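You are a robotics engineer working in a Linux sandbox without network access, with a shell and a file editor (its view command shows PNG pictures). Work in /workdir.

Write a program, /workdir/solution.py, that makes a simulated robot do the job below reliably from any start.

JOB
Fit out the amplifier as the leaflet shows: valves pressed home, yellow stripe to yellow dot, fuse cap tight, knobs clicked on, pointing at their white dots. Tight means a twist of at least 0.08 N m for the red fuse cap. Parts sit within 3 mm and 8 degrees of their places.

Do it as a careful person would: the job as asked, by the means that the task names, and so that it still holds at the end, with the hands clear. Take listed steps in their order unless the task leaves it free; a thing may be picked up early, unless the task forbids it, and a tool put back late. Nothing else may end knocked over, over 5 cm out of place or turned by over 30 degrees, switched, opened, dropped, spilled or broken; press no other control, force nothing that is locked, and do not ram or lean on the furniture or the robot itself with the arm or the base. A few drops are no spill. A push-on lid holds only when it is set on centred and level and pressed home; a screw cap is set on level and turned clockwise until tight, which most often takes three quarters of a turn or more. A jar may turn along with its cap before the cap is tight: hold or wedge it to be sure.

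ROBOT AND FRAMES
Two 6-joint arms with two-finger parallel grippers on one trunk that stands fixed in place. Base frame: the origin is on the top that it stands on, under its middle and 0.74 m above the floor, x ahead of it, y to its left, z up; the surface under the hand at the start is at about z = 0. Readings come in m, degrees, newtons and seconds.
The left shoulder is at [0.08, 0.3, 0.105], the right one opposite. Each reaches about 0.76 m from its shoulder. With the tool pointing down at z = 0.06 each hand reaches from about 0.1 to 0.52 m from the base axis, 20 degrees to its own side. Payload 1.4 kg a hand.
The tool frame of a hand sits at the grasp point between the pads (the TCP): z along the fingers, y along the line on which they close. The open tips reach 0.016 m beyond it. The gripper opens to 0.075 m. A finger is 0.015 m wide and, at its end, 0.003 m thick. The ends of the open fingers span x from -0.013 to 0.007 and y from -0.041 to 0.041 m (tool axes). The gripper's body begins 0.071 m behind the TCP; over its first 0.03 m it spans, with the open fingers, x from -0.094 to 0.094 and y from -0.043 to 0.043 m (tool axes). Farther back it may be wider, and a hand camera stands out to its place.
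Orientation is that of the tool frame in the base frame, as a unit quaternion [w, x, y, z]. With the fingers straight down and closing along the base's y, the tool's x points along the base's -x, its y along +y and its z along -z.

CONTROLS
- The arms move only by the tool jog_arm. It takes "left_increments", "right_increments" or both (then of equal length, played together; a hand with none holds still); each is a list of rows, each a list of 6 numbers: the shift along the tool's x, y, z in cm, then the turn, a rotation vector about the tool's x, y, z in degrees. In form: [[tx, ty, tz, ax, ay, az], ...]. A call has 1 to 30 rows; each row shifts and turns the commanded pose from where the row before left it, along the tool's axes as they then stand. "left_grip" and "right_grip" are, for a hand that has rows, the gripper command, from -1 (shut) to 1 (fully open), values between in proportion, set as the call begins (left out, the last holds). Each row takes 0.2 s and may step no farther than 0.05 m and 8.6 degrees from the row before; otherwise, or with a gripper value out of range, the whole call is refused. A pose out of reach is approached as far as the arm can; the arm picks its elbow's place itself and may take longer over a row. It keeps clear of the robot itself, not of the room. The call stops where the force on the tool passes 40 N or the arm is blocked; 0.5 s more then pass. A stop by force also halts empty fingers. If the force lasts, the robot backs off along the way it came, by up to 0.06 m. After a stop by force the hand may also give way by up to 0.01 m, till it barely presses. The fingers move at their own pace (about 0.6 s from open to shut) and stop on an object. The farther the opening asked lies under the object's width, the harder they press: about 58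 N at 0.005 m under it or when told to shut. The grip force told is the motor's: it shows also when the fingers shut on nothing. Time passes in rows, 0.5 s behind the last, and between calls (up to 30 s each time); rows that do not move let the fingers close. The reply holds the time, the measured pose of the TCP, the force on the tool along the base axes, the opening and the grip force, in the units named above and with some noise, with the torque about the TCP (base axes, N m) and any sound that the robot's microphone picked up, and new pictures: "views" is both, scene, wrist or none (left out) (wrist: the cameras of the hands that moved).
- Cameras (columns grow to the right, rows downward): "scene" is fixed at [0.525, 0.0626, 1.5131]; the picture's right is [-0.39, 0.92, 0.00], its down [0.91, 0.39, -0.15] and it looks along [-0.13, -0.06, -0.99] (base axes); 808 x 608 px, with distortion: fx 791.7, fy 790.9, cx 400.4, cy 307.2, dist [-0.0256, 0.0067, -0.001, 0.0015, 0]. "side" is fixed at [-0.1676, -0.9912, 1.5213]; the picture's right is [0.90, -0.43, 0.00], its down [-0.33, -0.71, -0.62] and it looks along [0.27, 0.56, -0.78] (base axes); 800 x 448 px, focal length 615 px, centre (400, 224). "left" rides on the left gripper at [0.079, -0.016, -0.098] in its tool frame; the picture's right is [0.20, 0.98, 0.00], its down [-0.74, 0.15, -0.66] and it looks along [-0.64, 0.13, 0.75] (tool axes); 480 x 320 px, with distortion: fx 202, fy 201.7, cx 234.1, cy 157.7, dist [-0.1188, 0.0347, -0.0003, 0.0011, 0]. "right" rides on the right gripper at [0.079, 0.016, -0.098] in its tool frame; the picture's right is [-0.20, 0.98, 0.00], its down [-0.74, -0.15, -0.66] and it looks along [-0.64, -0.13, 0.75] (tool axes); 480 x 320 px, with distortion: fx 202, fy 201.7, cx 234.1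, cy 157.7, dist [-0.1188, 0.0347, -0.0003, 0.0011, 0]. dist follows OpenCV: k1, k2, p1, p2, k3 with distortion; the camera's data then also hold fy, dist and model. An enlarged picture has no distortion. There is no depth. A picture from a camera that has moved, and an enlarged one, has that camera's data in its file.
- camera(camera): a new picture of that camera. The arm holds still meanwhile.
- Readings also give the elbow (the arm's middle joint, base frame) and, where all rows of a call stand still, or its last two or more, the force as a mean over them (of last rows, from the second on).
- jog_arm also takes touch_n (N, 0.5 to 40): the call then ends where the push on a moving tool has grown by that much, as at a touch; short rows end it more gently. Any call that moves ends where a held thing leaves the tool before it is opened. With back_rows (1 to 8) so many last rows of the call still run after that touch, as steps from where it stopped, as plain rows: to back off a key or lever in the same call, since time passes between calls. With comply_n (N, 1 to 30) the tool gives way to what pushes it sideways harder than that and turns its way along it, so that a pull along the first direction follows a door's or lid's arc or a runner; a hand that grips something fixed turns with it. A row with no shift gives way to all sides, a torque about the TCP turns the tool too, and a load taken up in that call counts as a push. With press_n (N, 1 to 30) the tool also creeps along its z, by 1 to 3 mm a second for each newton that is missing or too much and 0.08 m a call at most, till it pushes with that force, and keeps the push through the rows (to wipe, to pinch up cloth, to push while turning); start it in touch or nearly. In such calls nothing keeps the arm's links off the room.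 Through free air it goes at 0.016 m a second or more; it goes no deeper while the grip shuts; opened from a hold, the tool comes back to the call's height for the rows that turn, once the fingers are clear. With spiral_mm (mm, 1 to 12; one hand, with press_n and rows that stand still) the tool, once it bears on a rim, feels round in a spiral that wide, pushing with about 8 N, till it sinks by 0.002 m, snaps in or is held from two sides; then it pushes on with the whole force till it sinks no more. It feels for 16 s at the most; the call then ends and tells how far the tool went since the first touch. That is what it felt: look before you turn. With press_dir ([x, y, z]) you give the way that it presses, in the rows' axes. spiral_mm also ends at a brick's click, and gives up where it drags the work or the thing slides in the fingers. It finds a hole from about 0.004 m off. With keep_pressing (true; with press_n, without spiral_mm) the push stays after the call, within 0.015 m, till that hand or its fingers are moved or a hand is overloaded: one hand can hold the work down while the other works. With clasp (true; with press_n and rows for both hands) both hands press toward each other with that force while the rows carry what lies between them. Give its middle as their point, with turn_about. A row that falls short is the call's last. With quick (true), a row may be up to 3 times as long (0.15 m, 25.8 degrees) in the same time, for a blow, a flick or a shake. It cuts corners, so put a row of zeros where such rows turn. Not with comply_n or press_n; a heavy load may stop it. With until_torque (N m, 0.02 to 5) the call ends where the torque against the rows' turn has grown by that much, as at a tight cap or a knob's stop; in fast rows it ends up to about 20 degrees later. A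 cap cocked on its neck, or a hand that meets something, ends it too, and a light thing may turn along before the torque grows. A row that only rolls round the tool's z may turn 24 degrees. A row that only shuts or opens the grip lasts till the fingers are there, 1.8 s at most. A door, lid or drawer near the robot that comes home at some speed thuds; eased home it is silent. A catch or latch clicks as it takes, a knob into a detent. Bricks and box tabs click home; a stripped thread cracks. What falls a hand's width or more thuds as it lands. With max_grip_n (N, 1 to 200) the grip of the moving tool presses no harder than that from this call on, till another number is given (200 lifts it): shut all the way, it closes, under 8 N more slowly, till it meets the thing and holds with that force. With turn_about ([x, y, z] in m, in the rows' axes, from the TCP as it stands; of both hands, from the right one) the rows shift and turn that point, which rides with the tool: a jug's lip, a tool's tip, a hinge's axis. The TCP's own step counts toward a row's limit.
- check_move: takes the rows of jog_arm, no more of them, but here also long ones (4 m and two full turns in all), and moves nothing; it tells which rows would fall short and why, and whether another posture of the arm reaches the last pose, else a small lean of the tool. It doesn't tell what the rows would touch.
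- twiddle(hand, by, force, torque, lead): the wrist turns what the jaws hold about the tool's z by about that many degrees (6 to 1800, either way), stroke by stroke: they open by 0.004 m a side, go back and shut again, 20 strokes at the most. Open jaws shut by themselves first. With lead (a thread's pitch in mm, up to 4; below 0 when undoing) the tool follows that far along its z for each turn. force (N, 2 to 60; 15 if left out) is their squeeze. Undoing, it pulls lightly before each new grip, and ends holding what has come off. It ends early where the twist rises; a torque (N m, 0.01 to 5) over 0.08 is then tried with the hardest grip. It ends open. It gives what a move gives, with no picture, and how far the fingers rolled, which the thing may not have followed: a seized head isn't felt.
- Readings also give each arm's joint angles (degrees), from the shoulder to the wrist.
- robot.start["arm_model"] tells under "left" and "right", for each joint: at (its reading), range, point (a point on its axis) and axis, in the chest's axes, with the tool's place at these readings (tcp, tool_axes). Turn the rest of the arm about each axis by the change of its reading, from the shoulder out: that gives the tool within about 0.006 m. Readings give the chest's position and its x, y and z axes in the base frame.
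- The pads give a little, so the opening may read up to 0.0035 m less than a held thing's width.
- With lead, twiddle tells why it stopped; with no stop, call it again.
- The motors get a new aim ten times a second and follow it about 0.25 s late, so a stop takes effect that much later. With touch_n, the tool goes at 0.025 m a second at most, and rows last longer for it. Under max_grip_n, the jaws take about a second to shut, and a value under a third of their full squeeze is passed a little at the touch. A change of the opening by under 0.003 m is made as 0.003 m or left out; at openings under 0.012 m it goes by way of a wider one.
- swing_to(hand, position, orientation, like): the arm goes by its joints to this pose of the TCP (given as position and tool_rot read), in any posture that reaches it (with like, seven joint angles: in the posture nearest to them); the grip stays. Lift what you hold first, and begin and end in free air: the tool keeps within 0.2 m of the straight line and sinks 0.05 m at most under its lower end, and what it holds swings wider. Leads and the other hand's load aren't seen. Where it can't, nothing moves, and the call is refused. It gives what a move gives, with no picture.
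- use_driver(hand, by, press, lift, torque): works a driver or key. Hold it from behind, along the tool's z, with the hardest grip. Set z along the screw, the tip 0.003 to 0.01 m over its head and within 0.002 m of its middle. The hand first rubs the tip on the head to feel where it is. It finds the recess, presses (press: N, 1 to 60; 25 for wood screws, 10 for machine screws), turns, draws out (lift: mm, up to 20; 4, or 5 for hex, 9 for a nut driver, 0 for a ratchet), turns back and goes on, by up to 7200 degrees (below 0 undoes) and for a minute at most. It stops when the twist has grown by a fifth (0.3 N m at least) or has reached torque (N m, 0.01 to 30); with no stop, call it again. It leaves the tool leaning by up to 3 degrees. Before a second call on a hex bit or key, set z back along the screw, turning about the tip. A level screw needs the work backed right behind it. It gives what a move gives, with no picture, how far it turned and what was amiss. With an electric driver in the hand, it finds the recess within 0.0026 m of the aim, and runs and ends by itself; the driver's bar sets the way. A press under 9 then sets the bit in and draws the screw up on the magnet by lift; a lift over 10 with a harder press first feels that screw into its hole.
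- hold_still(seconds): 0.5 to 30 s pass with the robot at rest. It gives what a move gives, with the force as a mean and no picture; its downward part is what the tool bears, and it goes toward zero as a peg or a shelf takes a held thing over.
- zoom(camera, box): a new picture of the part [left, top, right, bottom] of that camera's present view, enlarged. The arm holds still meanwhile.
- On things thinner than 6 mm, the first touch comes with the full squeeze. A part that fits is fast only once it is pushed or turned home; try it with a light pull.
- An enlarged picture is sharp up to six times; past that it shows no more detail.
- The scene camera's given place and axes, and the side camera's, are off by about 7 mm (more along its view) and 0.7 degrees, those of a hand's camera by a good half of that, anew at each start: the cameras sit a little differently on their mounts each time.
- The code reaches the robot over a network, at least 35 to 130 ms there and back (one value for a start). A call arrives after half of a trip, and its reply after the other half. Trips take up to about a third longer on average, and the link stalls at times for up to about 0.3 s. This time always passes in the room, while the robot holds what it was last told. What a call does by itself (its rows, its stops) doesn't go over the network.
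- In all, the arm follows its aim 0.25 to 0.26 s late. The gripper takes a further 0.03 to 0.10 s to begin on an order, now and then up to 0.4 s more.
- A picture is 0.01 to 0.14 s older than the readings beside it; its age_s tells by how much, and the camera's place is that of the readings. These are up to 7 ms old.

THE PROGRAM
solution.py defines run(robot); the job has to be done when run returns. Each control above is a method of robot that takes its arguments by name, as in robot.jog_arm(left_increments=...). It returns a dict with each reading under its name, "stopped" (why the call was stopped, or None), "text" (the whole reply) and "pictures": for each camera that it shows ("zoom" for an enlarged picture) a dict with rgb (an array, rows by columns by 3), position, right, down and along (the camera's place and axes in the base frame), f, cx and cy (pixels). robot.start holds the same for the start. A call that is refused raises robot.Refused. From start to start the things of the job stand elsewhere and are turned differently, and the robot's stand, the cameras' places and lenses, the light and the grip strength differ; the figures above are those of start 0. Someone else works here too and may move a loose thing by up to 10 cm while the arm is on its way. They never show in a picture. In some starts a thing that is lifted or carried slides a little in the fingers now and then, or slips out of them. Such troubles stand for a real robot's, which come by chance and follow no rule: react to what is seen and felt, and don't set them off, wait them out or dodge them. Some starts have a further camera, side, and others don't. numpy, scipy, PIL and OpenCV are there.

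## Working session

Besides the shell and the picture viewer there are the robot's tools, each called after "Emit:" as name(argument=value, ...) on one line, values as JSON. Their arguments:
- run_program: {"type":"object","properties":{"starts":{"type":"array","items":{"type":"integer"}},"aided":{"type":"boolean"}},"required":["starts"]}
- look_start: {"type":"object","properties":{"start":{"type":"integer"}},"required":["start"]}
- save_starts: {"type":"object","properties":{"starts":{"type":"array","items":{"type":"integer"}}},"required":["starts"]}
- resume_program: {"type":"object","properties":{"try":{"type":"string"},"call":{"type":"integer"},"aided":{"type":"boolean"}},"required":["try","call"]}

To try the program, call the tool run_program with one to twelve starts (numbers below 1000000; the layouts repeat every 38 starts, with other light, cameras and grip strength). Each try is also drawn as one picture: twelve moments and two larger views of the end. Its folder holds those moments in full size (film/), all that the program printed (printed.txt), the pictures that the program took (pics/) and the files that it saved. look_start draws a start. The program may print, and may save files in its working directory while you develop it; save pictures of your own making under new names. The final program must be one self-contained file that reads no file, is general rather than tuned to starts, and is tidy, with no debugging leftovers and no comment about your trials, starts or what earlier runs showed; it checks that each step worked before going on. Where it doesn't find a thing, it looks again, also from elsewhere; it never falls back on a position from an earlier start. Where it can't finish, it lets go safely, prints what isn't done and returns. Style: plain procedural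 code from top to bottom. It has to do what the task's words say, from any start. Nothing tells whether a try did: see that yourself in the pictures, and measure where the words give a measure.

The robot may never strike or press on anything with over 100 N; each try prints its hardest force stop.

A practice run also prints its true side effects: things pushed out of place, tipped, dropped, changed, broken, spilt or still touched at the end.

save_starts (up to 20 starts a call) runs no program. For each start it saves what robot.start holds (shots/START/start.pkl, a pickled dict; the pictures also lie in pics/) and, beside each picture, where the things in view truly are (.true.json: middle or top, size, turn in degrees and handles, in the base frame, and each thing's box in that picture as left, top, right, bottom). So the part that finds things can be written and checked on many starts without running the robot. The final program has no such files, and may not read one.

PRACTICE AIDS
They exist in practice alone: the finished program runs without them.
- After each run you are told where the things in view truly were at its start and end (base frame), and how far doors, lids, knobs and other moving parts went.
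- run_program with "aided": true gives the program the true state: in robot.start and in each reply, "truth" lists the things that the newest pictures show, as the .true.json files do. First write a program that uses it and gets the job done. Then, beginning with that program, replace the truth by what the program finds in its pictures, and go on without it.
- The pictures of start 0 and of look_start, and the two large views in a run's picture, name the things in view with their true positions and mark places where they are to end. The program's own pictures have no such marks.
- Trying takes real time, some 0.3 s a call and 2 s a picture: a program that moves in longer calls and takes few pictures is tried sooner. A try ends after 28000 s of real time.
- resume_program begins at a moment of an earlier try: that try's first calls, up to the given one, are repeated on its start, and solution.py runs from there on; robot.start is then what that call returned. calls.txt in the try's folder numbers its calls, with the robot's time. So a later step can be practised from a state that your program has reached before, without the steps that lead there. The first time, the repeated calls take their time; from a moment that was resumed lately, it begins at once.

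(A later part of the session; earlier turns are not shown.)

```bash
cd /workdir && cat src/a_geometry.py src/b_world.py
```

```text
"""Fit out the valve amplifier as its leaflet shows.

The chassis is the measuring standard: the fixed cameras and both arms are
calibrated against its sockets, and all poses (4x4 matrices, metres) live in
the frame that results.  Each part is then found, picked up, set down and
gripped anew where its final grip is out of reach, fitted, and checked.
"""
from types import SimpleNamespace

import cv2
import numpy as np
from scipy import ndimage
from scipy.optimize import least_squares
from scipy.spatial import ConvexHull
from scipy.spatial.transform import Rotation

MM = 0.001
DEG = np.pi / 180
UP = np.array([0.0, 0.0, 1.0])

S = SimpleNamespace()  # what is known of the robot and the table during a run


class Setback(Exception):
    """A step did not work out; the caller looks again and tries anew."""


# ---------------------------------------------------------------- poses

def turn(axis, angle):
    """Rotation(s) about the x (0), y (1) or z (2) axis."""
    angle = np.asarray(angle, float)
    i, j = (axis + 1) % 3, (axis + 2) % 3
    pose = np.zeros(angle.shape + (4, 4))
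    pose[..., axis, axis] = pose[..., 3, 3] = 1
    pose[..., i, i] = pose[..., j, j] = np.cos(angle)
    pose[..., j, i] = np.sin(angle)
    pose[..., i, j] = -pose[..., j, i]
    return pose


def shift(vector):
    vector = np.asarray(vector, float)
    pose = np.tile(np.eye(4), vector.shape[:-1] + (1, 1))
    pose[..., :3, 3] = vector
    return pose


def lifted(pose, height):
    return shift(np.multiply.outer(height, UP)) @ pose


def inverse(pose):
    result = pose.copy()
    result[..., :3, :3] = np.swapaxes(pose[..., :3, :3], -1, -2)
    result[..., :3, 3] = -(result[..., :3, :3] @ pose[..., :3, 3:])[..., 0]
    return result


def carry(pose, points):
    """Points (m, 3) moved by one pose or by many."""
    points = np.asarray(points, float)
    moved = np.atleast_2d(points) @ np.swapaxes(pose[..., :3, :3], -1, -2) + pose[..., None, :3, 3]
    return moved[..., 0, :] if points.ndim == 1 else moved


def from_vector(vector):
    """Pose from a shift and a rotation vector."""
    pose = shift(vector[..., :3])
    pose[..., :3, :3] = Rotation.from_rotvec(vector[..., 3:]).as_matrix()
    return pose


def to_vector(pose):
    return np.concatenate([pose[..., :3, 3], Rotation.from_matrix(pose[..., :3, :3]).as_rotvec()], -1)


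def length(vector):
    return np.linalg.norm(vector, axis=-1)


def unit(vector):
    return vector / np.maximum(length(vector), 1e-12)[..., None]


def wrap(angle):
    return (angle + np.pi) % (2 * np.pi) - np.pi


def heading(pose):
    return np.arctan2(pose[..., 1, 0], pose[..., 0, 0])


def lean(pose):
    """Angle between a pose's z axis and the vertical."""
    return np.arccos(np.clip(pose[..., 2, 2], -1, 1))


def upright(pose):
    """The pose with its lean taken out by the shortest turn."""
    axis = unit(np.cross(pose[:3, 2], UP) + [1e-12, 0, 0])
    result = from_vector(np.r_[0, 0, 0, axis * lean(pose)]) @ pose
    result[:3, 3] = pose[:3, 3]
    return result


def lattice(*axes):
    """All combinations of the given coordinates, one per row."""
    return np.stack(np.meshgrid(*axes, indexing="ij"), -1).reshape(-1, len(axes))


# ---------------------------------------------------------------- arm kinematics

SIDE = {"left": 1.0, "right": -1.0}
OTHER = {"left": "right", "right": "left"}
UPPER_ARM, FOREARM, WRIST = 0.264, np.array([0.245, 0.0, 0.06]), 0.074
FLANGE = turn(1, np.pi / 2) @ shift([0.044, 0.0, 0.1663])
STIFFNESS = np.array([80.0, 80.0, 80.0, 10.0, 10.0, 10.0])  # N m / rad
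LINK_MASS = np.array([1.47, 0.98, 0.87, 0.7])
JOINT_AXIS = (2, 1, 1, 1, 2, 0)
LOW = np.array([-148, -88, -88, -88, -88, -118]) * DEG
HIGH = np.array([148, 118, 85, 88, 88, 118]) * DEG


def shoulder(hand):
    return np.array([0.06, 0.3 * SIDE[hand], 0.105])


def link_frames(hand, joints):
    """Nominal frames of the six joints, then of the tool."""
    steps = (shoulder(hand), [0.02, 0, 0], [0, 0, UPPER_ARM], FOREARM, [WRIST, 0, 0], [0, 0, 0])
    frames = [np.eye(4)]
    for k, step in enumerate(steps):
        frames.append(frames[-1] @ shift(step) @ turn(JOINT_AXIS[k], joints[..., k]))
    return frames[1:] + [frames[-1] @ FLANGE]


def nominal_joints(hand, pose):
    """Joint angles for a tool pose, and whether the arm is long enough for it."""
    wrist = pose @ inverse(FLANGE)
    reach = wrist[..., :3, 3] - shoulder(hand)
    swing = np.arctan2(reach[..., 1], reach[..., 0])
    axes = turn(2, -swing) @ wrist
    pitch = np.arctan2(-axes[..., 2, 0], axes[..., 0, 0])
    out = np.hypot(reach[..., 0], reach[..., 1]) - 0.02 - WRIST * np.cos(pitch)
    up = reach[..., 2] + WRIST * np.sin(pitch)
    span, fore = np.hypot(out, up), length(FOREARM)
    at_shoulder = (UPPER_ARM ** 2 + span ** 2 - fore ** 2) / (2 * UPPER_ARM * span)
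    at_elbow = (span ** 2 - UPPER_ARM ** 2 - fore ** 2) / (2 * UPPER_ARM * fore)
    second = np.arctan2(out, up) - np.arccos(np.clip(at_shoulder, -1, 1))
    third = np.arccos(np.clip(at_elbow, -1, 1)) - np.arctan2(FOREARM[0], FOREARM[2])
    joints = np.stack([swing, second, third, wrap(pitch - second - third),
                       np.arcsin(np.clip(axes[..., 1, 0], -1, 1)),
                       np.arctan2(-axes[..., 1, 2], axes[..., 1, 1])], -1)
    return joints, np.abs(at_elbow) < 1


def joint_torques(frames, point, force):
    """Torque about each joint of a force that acts at a point."""
    return np.stack([(np.cross(point - frame[..., :3, 3], force) * frame[..., :3, axis]).sum(-1)
                     for frame, axis in zip(frames, JOINT_AXIS)], -1)


def gravity_torques(hand, joints):
    frames = link_frames(hand, joints)
    origin = [frame[..., :3, 3] for frame in frames]
    centres = ((origin[1] + origin[2]) / 2, (origin[2] + origin[3]) / 2, origin[4],
               carry(frames[6], [-0.044, 0, -0.1]))
    return sum(joint_torques(frames, centre, -9.8 * mass * UP) * (np.arange(6) <= last)
               for centre, mass, last in zip(centres, LINK_MASS, (1, 2, 3, 5)))


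def true_frames(hand, joints, errors=None):
    """Where the links truly are at these joint readings.

    `errors` has four rows: joint zeros, joint sag per N m, the pose error of
    the arm's base, and that of the camera's mount.
    """
    zero, sag, base, _ = S.arm[hand].errors if errors is None else errors
    base = shift(shoulder(hand)) @ from_vector(base) @ shift(-shoulder(hand))
    return [base @ frame for frame in link_frames(hand, joints + zero + sag * gravity_torques(hand, joints))]


def tool_at(hand, joints):
    return true_frames(hand, joints)[6]


def joints_for(hand, pose):
    """Joint readings at which the tool truly has a pose, and their room to the joint limits."""
    zero, sag, base, _ = S.arm[hand].errors
    base = shift(shoulder(hand)) @ from_vector(base) @ shift(-shoulder(hand))
    joints, reached = nominal_joints(hand, inverse(base) @ pose)
    joints = joints - zero - sag * gravity_torques(hand, joints - zero)
    straight = joints[..., 2] + np.arctan2(FOREARM[0], FOREARM[2]) - 12 * DEG
    room = np.minimum(np.minimum(joints - LOW, HIGH - joints).min(-1), straight)
    return joints, np.where(reached, room, -1.0)


# ---------------------------------------------------------------- shapes

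# The chassis frame has x along the long side and y toward the transformers.
PLATE, SOCKET_TOP, HOLDER_TOP, SHAFT_TOP = 52 * MM, 66 * MM, 74 * MM, 68 * MM
SOCKETS = np.array([[x, y, SOCKET_TOP / MM] for x, y in
                    ((-124, 6), (-66, 6), (-8, 6), (50, 6), (118, 6), (-124, -58), (-60, -58))]) * MM
HOLDER = np.array([-4 * MM, -58 * MM, HOLDER_TOP])
SHAFTS = np.array([[x, -58, SHAFT_TOP / MM] for x in (44, 85, 126)]) * MM
YELLOW_DOTS = SOCKETS - [0, 13.5 * MM, 0]
WHITE_DOTS = np.array([[x, -39 * MM, PLATE] for x in SHAFTS[:, 0]])
BLOCK_TOP = 18 * MM
HOLES = {"large block": lattice((-33, 33), (-70, 0, 70), [18]) * MM, "small block": np.array([[-27, 0, 18]]) * MM}
FUSE_HOLE = np.array([33, 0, 18]) * MM
CELL, CLUTTER_TOP = 2 * MM, 26 * MM


def box(x, y, z, rounding=0.0):
    """A solid from its spans in mm; `rounding` rounds its upright edges."""
    spans = np.array([x, y, z]) * MM
    return spans.mean(1), (spans[:, 1] - spans[:, 0]) / 2, rounding * MM


def rod(radius, bottom, top, x=0.0, y=0.0):
    return box((x - radius, x + radius), (y - radius, y + radius), (bottom, top), radius)


SOLIDS = {
    "tall": [rod(16, 0, 22), rod(14.5, 22, 91), rod(10, -13, 0)],
    "short": [rod(16, 0, 22), rod(14, 22, 58), rod(10, -13, 0)],
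    "fat": [rod(16, 0, 102), rod(19.5, 32, 80), rod(22, 44, 70), rod(10, -13, 0)],
    "can": [rod(19.5, 0, 79)],
    "fuse": [rod(3, 0, 32)],
    "cap": [rod(13, 0, 26)],
    "knob": [rod(12, 0, 18)],
    "large block": [box((-60, 60), (-100, 100), (0, 18))],
    "small block": [box((-56, 56), (-28, 28), (0, 18))],
    "chassis": ([box((-164, 164), (-112, 112), (0, PLATE / MM + 2)), rod(8, 0, HOLDER_TOP / MM, *HOLDER[:2] / MM)]
                + [box(x, (50, 105), (0, 104), 5) for x in ((-144, -72), (-56, 16), (54, 143))]
                + [rod(17, 0, z, x, y) for x, y, z in SOCKETS / MM]
                + [rod(3, 0, z, x, y) for x, y, z in SHAFTS / MM]),
    "leaflet": [box((-220, 220), (-10, 305), (-120, 8))],
    "clutter": [box((0, 760), (0, 1600), (0, CLUTTER_TOP / MM))],
    "mast": [rod(60, 0, 80), rod(45, 0, 900)],
    "pedestal": [rod(38, -105, 35), box((-40, 40), (-100, 100), (-105, -97))],
    "upper arm": [box((-32, 32), (-42, 42), (-32, 300), 15)],
    "forearm": [box((-35, 40), (-40, 40), (-35, 90), 10), box((0, 215), (-34, 34), (25, 92), 10)],
    "hand": [box((-150, 110), (-70, 70), (-280, 20), 30)],
}
CORNERS = {kind: np.concatenate([centre + half * lattice((-1, 1), (-1, 1), (-1, 1)) for centre, half, _ in solids])
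           for kind, solids in SOLIDS.items()}


def thing(kind, pose, **more):
    return SimpleNamespace(kind=kind, pose=pose, **more)


def solid_distance(solids, points):
    """Signed distance of points from a set of solids."""
    nearest = np.inf
    for centre, half, rounding in solids:
        x, y, z = (np.abs(points[..., k] - centre[k]) - half[k] for k in range(3))
        x, y = x + rounding, y + rounding
        flat = np.hypot(np.maximum(x, 0), np.maximum(y, 0)) + np.minimum(np.maximum(x, y), 0) - rounding
        solid = np.hypot(np.maximum(flat, 0), np.maximum(z, 0)) + np.minimum(np.maximum(flat, z), 0)
        nearest = np.minimum(nearest, solid)
    return nearest


def clutter_distance(item, points):
    """Distance of points from the things that are no part of the job, as mapped on the table."""
    cells = np.clip(np.rint(points[:, :2] / CELL).astype(int), 0, np.array(item.map.shape) - 1)
    flat, z = item.map[cells[:, 0], cells[:, 1]], points[:, 2] - CLUTTER_TOP
    return np.hypot(np.maximum(flat, 0), np.maximum(z, 0)) + np.minimum(np.maximum(flat, z), 0)


def corners(item):
    return carry(item.pose, CORNERS[item.kind])


def gap(points, radii, things, table=0.0, enough=0.05):
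    """Least gap between each set of balls (n, m, 3) and the things or the table, if not enough."""
    flat, size = points.reshape(-1, 3), np.broadcast_to(radii, points.shape[:-1]).ravel()
    low, high = np.ascontiguousarray(flat.T) - size - enough, np.ascontiguousarray(flat.T) + size + enough
    least, most, nearest = low.min(1, initial=9), high.max(1, initial=-9), flat[:, 2] - table
    for item in things:
        hull = corners(item)
        start, end = hull.min(0), hull.max(0)
        if (start < most).all() and (end > least).all():
            near = np.flatnonzero((low[2] < end[2]) & (low[0] < end[0]) & (high[0] > start[0])
                                  & (low[1] < end[1]) & (high[1] > start[1]))
            local = carry(inverse(item.pose), flat[near])
            found = clutter_distance(item, local) if item.kind == "clutter" else solid_distance(SOLIDS[item.kind], local)
            nearest[near] = np.minimum(nearest[near], found)
    return (nearest - size).reshape(points.shape[:-1]).min(-1, initial=enough)


def finger_back(z):
    """The x of a finger's slanting edge at this z, both in mm in the tool frame."""
    return np.interp(z, (-52, -36, -10, 16), (-93, -55, -30, -6))


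def finger_balls(opening):
    """Rows of x, y, z and radius that outline the fingers in the tool frame."""
    rows = []
    for z in (16.5, 11, 5, -2, -10, -18, -26, -35, -44, -53):
        radius = np.interp(z, (-43, -25, -10, 16), (10, 6, 3, 1.5))
        front, back = 6.5 - radius, finger_back(z) + radius
        for x in np.linspace(front, back, int((front - back) / (4 + 1.2 * radius)) + 2):
            rows += [(x, side * (opening / MM / 2 + radius), z, radius) for side in (-1, 1)]
    return np.array(rows) * MM


def body_balls(hand):
    """Balls that outline the rest of the gripper and its camera."""
    rows = [(x, y, -72, 14) for x in (-82, -57, -32, -6) for y in (-32, -11, 11, 32)]
    rows += [(-44, 0, z, 32) for z in (-105, -135, -165)] + [(-80, 0, -96, 18)]
    rows += [(x, -SIDE[hand] * x / 5, -117 + x / 10, 8) for x in (0, 15, 30, 45, 60)]
    return np.array(rows + [(87, -18 * SIDE[hand], -108, 21)]) * MM


def part_balls(kind):
    """Balls that outline a round part in its own frame."""
    rows = []
    for centre, half, radius in SOLIDS[kind]:
        rim = min(radius, 5 * MM)
        for z in np.linspace(rim - half[2], half[2] - rim, int(half[2] / (8 * MM)) + 2) + centre[2]:
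            rows += [(*(radius - rim) * np.array([np.cos(a), np.sin(a)]), z, rim) for a in np.arange(8) * np.pi / 4]
    return np.array(rows)


ARM_BALLS = {1: [(0, 0, 150, 42), (0, 0, 205, 45), (0, 0, 264, 55)],
             2: [(0, 0, 50, 52), (50, 0, 60, 42), (95, 0, 60, 38), (140, 0, 60, 38), (185, 0, 60, 40), (245, 0, 60, 48)],
             3: [(37, 0, 0, 38), (74, 0, 0, 36), (74, 0, 42, 36), (74, 0, 80, 38)]}


def arm_things(hand, joints):
    frames = true_frames(hand, joints)
    return [thing("upper arm", frames[1]), thing("forearm", frames[2]), thing("hand", frames[6])]


def fixed_things():
    """The robot's mast and the pedestals of its arms."""
    pedestals = [shift(shoulder(hand) + S.arm[hand].errors[2, :3]) for hand in SIDE]
    middle = np.mean([S.arm[hand].errors[2, :3] for hand in SIDE], 0)
    return [thing("mast", shift(middle))] + [thing("pedestal", pose) for pose in pedestals]


def clearance(hand, joints, balls, things, enough=0.05):
    """Least gap to the things and to the arm itself at each row of joint readings.

    `balls` is what rides on the tool besides the gripper's body: fingers and load.
    """
    frames = true_frames(hand, joints)
    balls = np.vstack([balls, body_balls(hand)])
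    at_tool = carry(frames[6], balls[:, :3])
    links = [np.array(ARM_BALLS[k]) * MM for k in ARM_BALLS]
    points = np.concatenate([at_tool] + [carry(frames[k], link[:, :3]) for k, link in zip(ARM_BALLS, links)], -2)
    radii = np.concatenate([balls[:, 3]] + [link[:, 3] for link in links])
    room = gap(points, radii, things + fixed_things(), 0.0, enough)
    for kind, frame in (("upper arm", frames[1]), ("forearm", frames[2])):
        own = solid_distance(SOLIDS[kind], carry(inverse(frame) @ frames[6], balls[:, :3])) - balls[:, 3]
        room = np.where(own.min(-1) < 8 * MM, -0.01, room)
    return room
```

```bash
cd /workdir && cat src/c_motion.py src/g_planning.py src/y_setup.py
```

```text
# ---------------------------------------------------------------- moving

HEADROOM = 0.13  # all loose things are lower than this


def read_pose(reply, hand):
    pose = shift(reply[hand + "_position"])
    pose[:3, :3] = Rotation.from_quat(reply[hand + "_tool_rot"], scalar_first=True).as_matrix()
    return pose


def take_in(reply):
    for hand, arm in S.arm.items():
        arm.joints = nominal_joints(hand, read_pose(reply, hand))[0]
        arm.opening = reply[hand + "_grip_width"]
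    S.reply = reply


def tool(hand):
    return tool_at(hand, S.arm[hand].joints)


def subdivided(start, end, step):
    """Joint rows from just after `start` to `end`, none farther apart than `step`."""
    return np.linspace(start, end, int(np.abs(end - start).max() / step) + 2)[1:]


def row_poses(hand, start, end, pace):
    """Nominal tool poses, one per row, along a straight line in joint space."""
    poses = link_frames(hand, np.vstack([start, subdivided(start, end, 0.25 * DEG)]))[6]
    steps = to_vector(inverse(poses[:-1]) @ poses[1:])
    effort = np.maximum(length(steps[:, :3]) / 0.04, length(steps[:, 3:]) / (7.5 * DEG))
    effort = np.r_[0, np.cumsum(np.maximum(effort, np.abs(end - start).max() / len(steps) / (9 * DEG)))] / pace
    shares = np.interp(np.linspace(0, effort[-1], int(effort[-1]) + 2)[1:], effort, np.linspace(0, 1, len(effort)))
    return list(link_frames(hand, start + shares[:, None] * (end - start))[6])


def send(hand, aims, pace=1.0, **options):
    """Lead the commanded joints through these aims; a repeated aim makes a pause."""
    arm = S.arm[hand]
    poses = [link_frames(hand, arm.aim)[6]]
    for start, end in zip([arm.aim] + list(aims), aims):
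        poses += row_poses(hand, start, end, pace)
    poses = np.array(poses)
    rows = (to_vector(inverse(poses[:-1]) @ poses[1:]) * np.repeat([100, 1 / DEG], 3)).tolist()
    arm.aim = np.array(aims[-1])
    for first in range(0, len(rows), 30):
        take_in(S.robot.jog_arm(**{hand + "_increments": rows[first:first + 30]}, **options))
        if S.reply["stopped"]:
            reason = S.reply["stopped"]
            ease(hand)
            raise Setback(f"the {hand} arm stopped: {reason}")


def ease(hand):
    """Command the pose that the arm has got to, so that it presses no more."""
    S.arm[hand].aim = S.arm[hand].joints
    take_in(S.robot.swing_to(hand=hand, position=S.reply[hand + "_position"],
                             orientation=S.reply[hand + "_tool_rot"]))


def set_jaws(hand, opening, force=200):
    arm = S.arm[hand]
    arm.asked = opening
    send(hand, [arm.aim], **{hand + "_grip": float(np.clip(opening / 0.0375 - 1, -1, 1))}, max_grip_n=force)


def load_balls(hand):
    """Balls for the fingers as they stand and for what they hold."""
    arm = S.arm[hand]
    balls = finger_balls(max(arm.opening, arm.asked))
    if arm.held:
        load = part_balls(arm.held.kind)
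        balls = np.vstack([balls, np.c_[carry(arm.hold, load[:, :3]), load[:, 3]]])
    return balls


def obstacles(hand, *spared):
    spared = spared + tuple(arm.held for arm in S.arm.values())
    things = [item for item in S.things if not any(item is other for other in spared)]
    return things + arm_things(OTHER[hand], S.arm[OTHER[hand]].joints)


def lowest(hand, joints, balls):
    """Height of the lowest point of the hand and its load."""
    balls = np.vstack([balls, body_balls(hand)])
    return (carry(tool_at(hand, joints), balls[:, :3])[..., 2] - balls[:, 3]).min(-1)


def plan_path(hand, start, end, margin, climb):
    """Joint waypoints that keep a margin to everything, by growing trees from both ends.

    Away from its ends the path climbs (metres per radian) over whatever may stand about unseen.
    """
    balls, things = load_balls(hand), obstacles(hand)
    ends = np.array([start, end])
    at_ends, low_ends = clearance(hand, ends, balls, things) - 2 * MM, lowest(hand, ends, balls) - 2 * MM
    weights = np.array([1.0, 1.0, 0.8, 0.5, 0.4, 0.3])

    def free_part(a, b):
        rows = subdivided(a * weights, b * weights, 1.2 * DEG) / weights
        from_ends = length((rows[:, None] - ends) * weights)
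        needed = np.minimum(margin, (at_ends + 0.05 * from_ends).min(1))
        height = np.minimum(HEADROOM, (low_ends + climb * from_ends).min(1))
        blocked = np.flatnonzero((clearance(hand, rows, balls, things) < needed) | (lowest(hand, rows, balls) < height))
        return rows[:max(blocked[0] - 1, 0)] if len(blocked) else rows, not len(blocked)

    def grow(tree, target):
        parent = length((np.array([node for node, _ in tree]) - target) * weights).argmin()
        rows, reached = free_part(tree[parent][0], target)
        if len(rows):
            tree.append((rows[-1], parent))
        return len(rows) > 0, reached

    def branch(tree):
        nodes, index = [], len(tree) - 1
        while index is not None:
            node, index = tree[index]
            nodes.append(node)
        return nodes

    if free_part(start, end)[1]:
        return [end]
    trees = [(start, None)], [(end, None)]
    for attempt in range(500):
        one, other = trees[attempt % 2], trees[1 - attempt % 2]
        spread = min(8 + attempt / 2, 60) * DEG
        target = one[0][0] + S.random.uniform(0, 0.6) * (other[0][0] - one[0][0]) + S.random.normal(0, spread, 6)
        target = np.clip(target, LOW + 4 * DEG, HIGH - 4 * DEG)
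        target[2] = max(target[2], -60 * DEG)
        if grow(one, target)[0] and grow(other, one[-1][0])[1]:
            break
    else:
        return None
    path = branch(trees[0])[::-1] + branch(trees[1])[1:]
    for _ in range(30):
        i, j = np.sort(S.random.uniform(0, len(path) - 1, 2))
        a, b = (path[int(k)] + k % 1 * (path[int(k) + 1] - path[int(k)]) for k in (i, j))
        if int(i) < int(j) and free_part(a, b)[1]:
            path = path[:int(i) + 1] + [a, b] + path[int(j) + 1:]
    kept = [0]
    while kept[-1] < len(path) - 1:
        kept.append(next(k for k in range(len(path) - 1, kept[-1], -1)
                         if k == kept[-1] + 1 or free_part(path[kept[-1]], path[k])[1]))
    return [path[k] for k in kept[1:]]


def travel(hand, joints):
    """Go to these joint readings round whatever is in the way."""
    for margin, climb in ((0.03, 0.2), (0.02, 0.05), (0.01, 0.0)):
        path = plan_path(hand, S.arm[hand].aim, joints, margin, climb)
        if path:
            return send(hand, np.repeat(path, 2, axis=0))
    raise Setback(f"no free path for the {hand} arm")


def between(start, end, step=0.012):
    """Poses along a straight line from just after `start` to `end`."""
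    change = to_vector(inverse(start) @ end)
    count = int(max(length(change[:3]) / step, length(change[3:]) / (4 * DEG))) + 2
    return start @ from_vector(np.linspace(0, 1, count)[1:, None] * change)


def glide(hand, pose, pace=0.3):
    """Move the tool along a straight line."""
    arm = S.arm[hand]
    joints, room = joints_for(hand, between(tool(hand), pose))
    if room.min() < -0.5 * DEG:
        raise Setback(f"a pose is out of the {hand} arm's reach")
    send(hand, joints + np.clip(arm.aim - arm.joints, -0.5 * DEG, 0.5 * DEG), pace)


def steer(hand, pose, point=(0.0, 0.0, 0.0), tolerance=0.7 * MM):
    """Correct the tool's pose till a point on it is in place, the height counting less."""
    arm, wanted = S.arm[hand], joints_for(hand, pose)[0]
    for _ in range(6):
        if length((carry(tool(hand), point) - carry(pose, point)) * [1, 1, 0.5]) < tolerance:
            break
        send(hand, [arm.aim + 0.8 * (wanted - arm.joints)])


def bearing(hand, pose, point, force, twist=0.0):
    """The joint aim with which the tool, held up at this pose, presses down at a point and twists about the vertical."""
    joints = joints_for(hand, pose)[0]
    frames = true_frames(hand, joints)
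    upward = np.array([frame[2, axis] for frame, axis in zip(frames, JOINT_AXIS)])
    return joints + (joint_torques(frames, carry(pose, point), -force * UP) + twist * upward) / STIFFNESS


# ---------------------------------------------------------------- choosing grips and places

# For each part: heights at which it may be gripped, how far toward the fingertips, its width (all mm), the force.
GRIPS = {"tall": ((38, 52, 66), 7, 28.6, 50), "short": ((38,), 7, 26.8, 50), "fat": ((58,), 5, 43.4, 50),
         "can": ((52, 67), 7, 39, 11), "fuse": ((28,), 11, 6, 18), "cap": ((19,), 9, 26, 25), "knob": ((12,), 9, 24, 50)}
STEPS = 36
SPINS = np.arange(STEPS) * 2 * np.pi / STEPS
TILTS = np.array([0, 10, 20, 32, 45, 56, 67, 78, 90, 105]) * DEG
MARKED = VALVES + ("knob",)  # parts whose spin matters
FINGERTIP = 17.5 * MM * UP
# How far above its seat a part first touches the chassis, and where else it may catch on the way down.
LEDGES = {"tall": (13,), "short": (13,), "fat": (13,), "can": (72, 35, 14), "fuse": (18,), "cap": (7,), "knob": (12,)}


def width_of(kind):
    return GRIPS[kind][2] * MM


def grips_for(kind):
    """Tool poses in a part's frame, by azimuth and then by tilt and height."""
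    heights, depth, _, _ = GRIPS[kind]
    azimuth, tilt, height = lattice(SPINS, np.r_[TILTS, -TILTS[1:]], np.array(heights) * MM).T
    grips = turn(2, azimuth) @ shift(np.outer(height, UP)) @ turn(1, np.pi + tilt) @ shift(-depth * MM * UP)
    return grips.reshape(STEPS, -1, 4, 4)


def backed_off(hand, kind, poses, grips):
    """Tool poses from which open fingers slide straight onto a part; pitched outward where the wrist needs it."""
    down, across = np.maximum(-grips[..., 2, 2], 1e-3), np.maximum(length(grips[..., :2, 2]), 1e-3)
    over_top = (HEIGHT[kind] + 10 * MM + 6 * MM * across - carry(grips, FINGERTIP)[..., 2]) / down
    distance = np.minimum(over_top, (width_of(kind) / 2 + 12 * MM) / across + 10 * MM)
    plain = poses @ grips @ shift(np.multiply.outer(-distance, UP))
    tip = carry(plain, FINGERTIP)
    pivot = shift(tip) @ turn(2, np.arctan2(*(tip - shoulder(hand)).T[1::-1]).T)
    pitched = pivot @ turn(1, -12 * DEG) @ inverse(pivot) @ plain
    return np.where((joints_for(hand, plain)[1] > 5 * DEG)[..., None, None], plain, pitched)


def grip_costs(hand, item, poses, grips, rise, play):
    """How awkward it is to take or leave a part at poses with grips; infinite where it cannot be done.

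    The part has to `rise` straight up, and the open fingers leave it `play` on each side.
    """
    tools, backed = poses @ grips, backed_off(hand, item.kind, poses, grips)
    joints, room = joints_for(hand, np.stack([tools, backed, lifted(tools, rise)]))
    room = np.minimum(room, 82 * DEG - np.abs(joints[..., 4])).min(0)
    able = (room > 2.5 * DEG) & (np.ptp(joints, axis=0).max(-1) < 50 * DEG) & (tools[..., 2, 2] < 0.3)
    balls = finger_balls(width_of(item.kind) + 2 * play)
    things = [other for other in S.things if other is not item] + arm_things(OTHER[hand], parked(OTHER[hand]))
    free = np.full(room.shape, np.inf)
    for along in (0.0, 1.0, 0.5):
        rows = joints[0][able] + along * (joints[1][able] - joints[0][able])
        free[able] = np.minimum(free[able], clearance(hand, rows, balls, things, 0.012) - 3 * MM * along)
        able &= free > 1 * MM
    costs = np.maximum(1.5 - room / (7 * DEG), 0) ** 2 + np.maximum(1.6 - free / (5 * MM), 0) ** 2
    for failed in S.shunned:
        apart = length((tools - failed)[..., :3, 3]) / 0.02 + length((tools - failed)[..., :3, 2]) / 0.4
        costs = costs + 4 * np.exp(-apart ** 2)
    return np.where(able, costs, np.inf)


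def leaving_costs(hand, item, sites, grips):
    """Costs, by site, spin and grip, of setting a part down; the first site is its seat in the amplifier."""
    tilt = np.arccos(np.clip(-grips[..., 2, 2], -1, 1))
    costs = []
    for number, site in enumerate(sites):
        poses = site @ turn(2, SPINS) if grips.ndim == 2 else site
        rise = (7 + LEDGES[item.kind][0]) * MM if number == 0 else 0.02
        costs.append(grip_costs(hand, item, poses, grips, rise, 4 * MM) + (tilt / (90 * DEG if number else 30 * DEG)) ** 2)
    return np.array(costs)


def table_spots(item, count):
    """Free places on the table, spread out, the nearest to the amplifier first."""
    spots = lattice(np.arange(0.16, 0.5, 0.02), np.arange(-0.5, 0.5, 0.02), [0])
    room = gap(spots[:, None] + 0.02 * UP, 0.0, [other for other in S.things if other is not item] + fixed_things(), -1.0, 0.1)
    spots = spots[room > 0.035 + HEIGHT[item.kind] / 2]
    merit, chosen = -length(spots - S.chassis.pose[:3, 3]) - np.abs(spots[:, 1]), []
    while len(chosen) < count and np.isfinite(merit).any():
        chosen.append(spots[merit.argmax()])
        merit[length(spots - chosen[-1]) < 0.05] = -np.inf
    return chosen


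def resting_sites(item, wide):
    """Poses in which a part may be set down on its way; a `wide` choice includes lying on the table."""
    others = [other for other in solid_things(item) if other.kind not in HOLES]
    if item.kind in VALVES:
        sites = [hole for hole in holes() if overlap("can", hole, others) < 0]
        lying = resting(item.kind, LEANS[item.kind][0] * DEG)
        return sites + [shift(spot) @ turn(2, angle) @ lying for spot in table_spots(item, 6 * wide) for angle in SPINS[::6]]
    if item.kind == "fuse":
        return [block.pose @ shift(FUSE_HOLE - 14 * MM * UP) for block in S.things if block.kind == "small block"]
    return [shift(spot) for spot in table_spots(item, 16 if wide else 5)]


def plan(item, seat, wide=False):
    """The cheapest way to get a part to its seat, setting it down and gripping it anew where needed.

    Returns its cost, the first grip, and the cost that remains from each site and spin.
    """
    sites, grips = [seat] + resting_sites(item, wide), grips_for(item.kind)
    costs = np.stack([leaving_costs(hand, item, sites, grips) for hand in SIDE], 1).astype(np.float32)
    spun = np.stack([np.roll(costs, -k, 2) for k in range(STEPS)], 1)  # site, spin, hand, azimuth, tilt
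    remaining = np.full((len(sites), STEPS), np.inf, np.float32)
    remaining[0, :1 if item.kind in MARKED else STEPS] = 0
    for _ in range(4):
        holding = (spun + remaining[..., None, None, None]).min((0, 1))
        remaining[1:] = 3 + (spun[1:] + holding).min((2, 3, 4))
    if item.kind in MARKED and not item.spun:
        remaining = np.minimum(remaining, 40).mean(1, keepdims=True) + np.zeros(STEPS)
        remaining[0] = np.inf
    holding = (spun + remaining[..., None, None, None]).min((0, 1))
    plays = (7 * MM, 3.5 * MM)
    total = np.array([[grip_costs(hand, item, item.pose, grips, 0.022, play) + (play < 5 * MM) for hand in SIDE]
                      for play in plays]) + holding
    play, hand, azimuth, tilt = np.unravel_index(total.argmin(), total.shape)
    return SimpleNamespace(cost=total.min(), item=item, hand=list(SIDE)[hand], grip=grips[azimuth, tilt],
                           play=plays[play], sites=sites, remaining=remaining)


def choose_place(route):
    """The best pose in which to leave the part as it is now held, and whether that is its seat."""
    grip = inverse(S.arm[route.hand].hold)
    total = leaving_costs(route.hand, route.item, route.sites, grip) + route.remaining
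    site, spin = np.unravel_index(total.argmin(), total.shape)
    return (route.sites[site] @ turn(2, SPINS[spin]), site == 0) if np.isfinite(total.min()) else (None, False)


def seats():
    """The parts' kinds and seats in the order of the leaflet's steps."""
    valves = zip(["tall"] * 4 + ["fat"] + ["short"] * 2, shift(SOCKETS) @ turn(2, -np.pi / 2))
    cans = [("can", shift([x, y, PLATE])) for x, y, _ in SOCKETS[5:]]
    fuse = [("fuse", shift(HOLDER - 18 * MM * UP)), ("cap", shift(HOLDER - 7 * MM * UP))]
    knobs = [("knob", shift(shaft - 12 * MM * UP) @ turn(2, np.pi / 2)) for shaft in SHAFTS]
    return list(valves) + cans + fuse + knobs


# ---------------------------------------------------------------- the job

def set_up(robot):
    S.robot, S.things, S.random = robot, [], np.random.default_rng(0)
    S.lens = robot.start["pictures"]
    S.scene_pose = stated_pose(S.lens["scene"])
    S.arm = {hand: SimpleNamespace(errors=USUAL_ERRORS.copy(), sightings=[], held=None, asked=0.075,
                                   mount=inverse(read_pose(robot.start, hand))
                                   @ stated_pose(robot.start["pictures"][hand])) for hand in SIDE}
    take_in(robot.start)
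    for arm in S.arm.values():
        arm.aim = arm.joints


def parked(hand, swing=125):
    return np.array([swing * SIDE[hand], -15, 10, 75, 0, 0]) * DEG


def rise(hand):
    """Lift the hand from among the parts at the start and swing it out of the way."""
    aim = S.arm[hand].aim
    pose, swing = link_frames(hand, aim)[6], turn(2, aim[0])
    aims = []
    for share in np.linspace(0.2, 1, 5):
        raised = swing @ turn(1, -35 * DEG * share) @ inverse(swing) @ pose
        raised[:3, 3] = pose[:3, 3] + 0.13 * share * UP
        aims.append(nominal_joints(hand, raised)[0])
    send(hand, aims + [np.r_[aim[0], parked(hand)[1:]], parked(hand), parked(hand)])


def find_chassis():
    """Fix the frame: find the chassis and the leaflet, and locate the scene camera against the chassis."""
    for swing in (125, 90, 60):
        view = look("scene")
        rough, _ = socket_pattern(view, shift([0.4, 0, 0]), 0.4, np.arange(0, 360, 2) * DEG)
        close = look("scene", corners(thing("chassis", rough)))
        pose = chassis_from(close, rough, 0.03)
        located = pose is not None and locate_camera(close, pose, (0.01, 0.7 * DEG))
        if located:
            S.chassis, S.scene_pose, view.pose = thing("chassis", pose), located[0], located[0]
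            S.things = [S.chassis, thing("leaflet", find_leaflet(view))]
            return
        for hand in SIDE:
            travel(hand, parked(hand, swing - 30))
    raise Setback("the amplifier is not to be seen")
```

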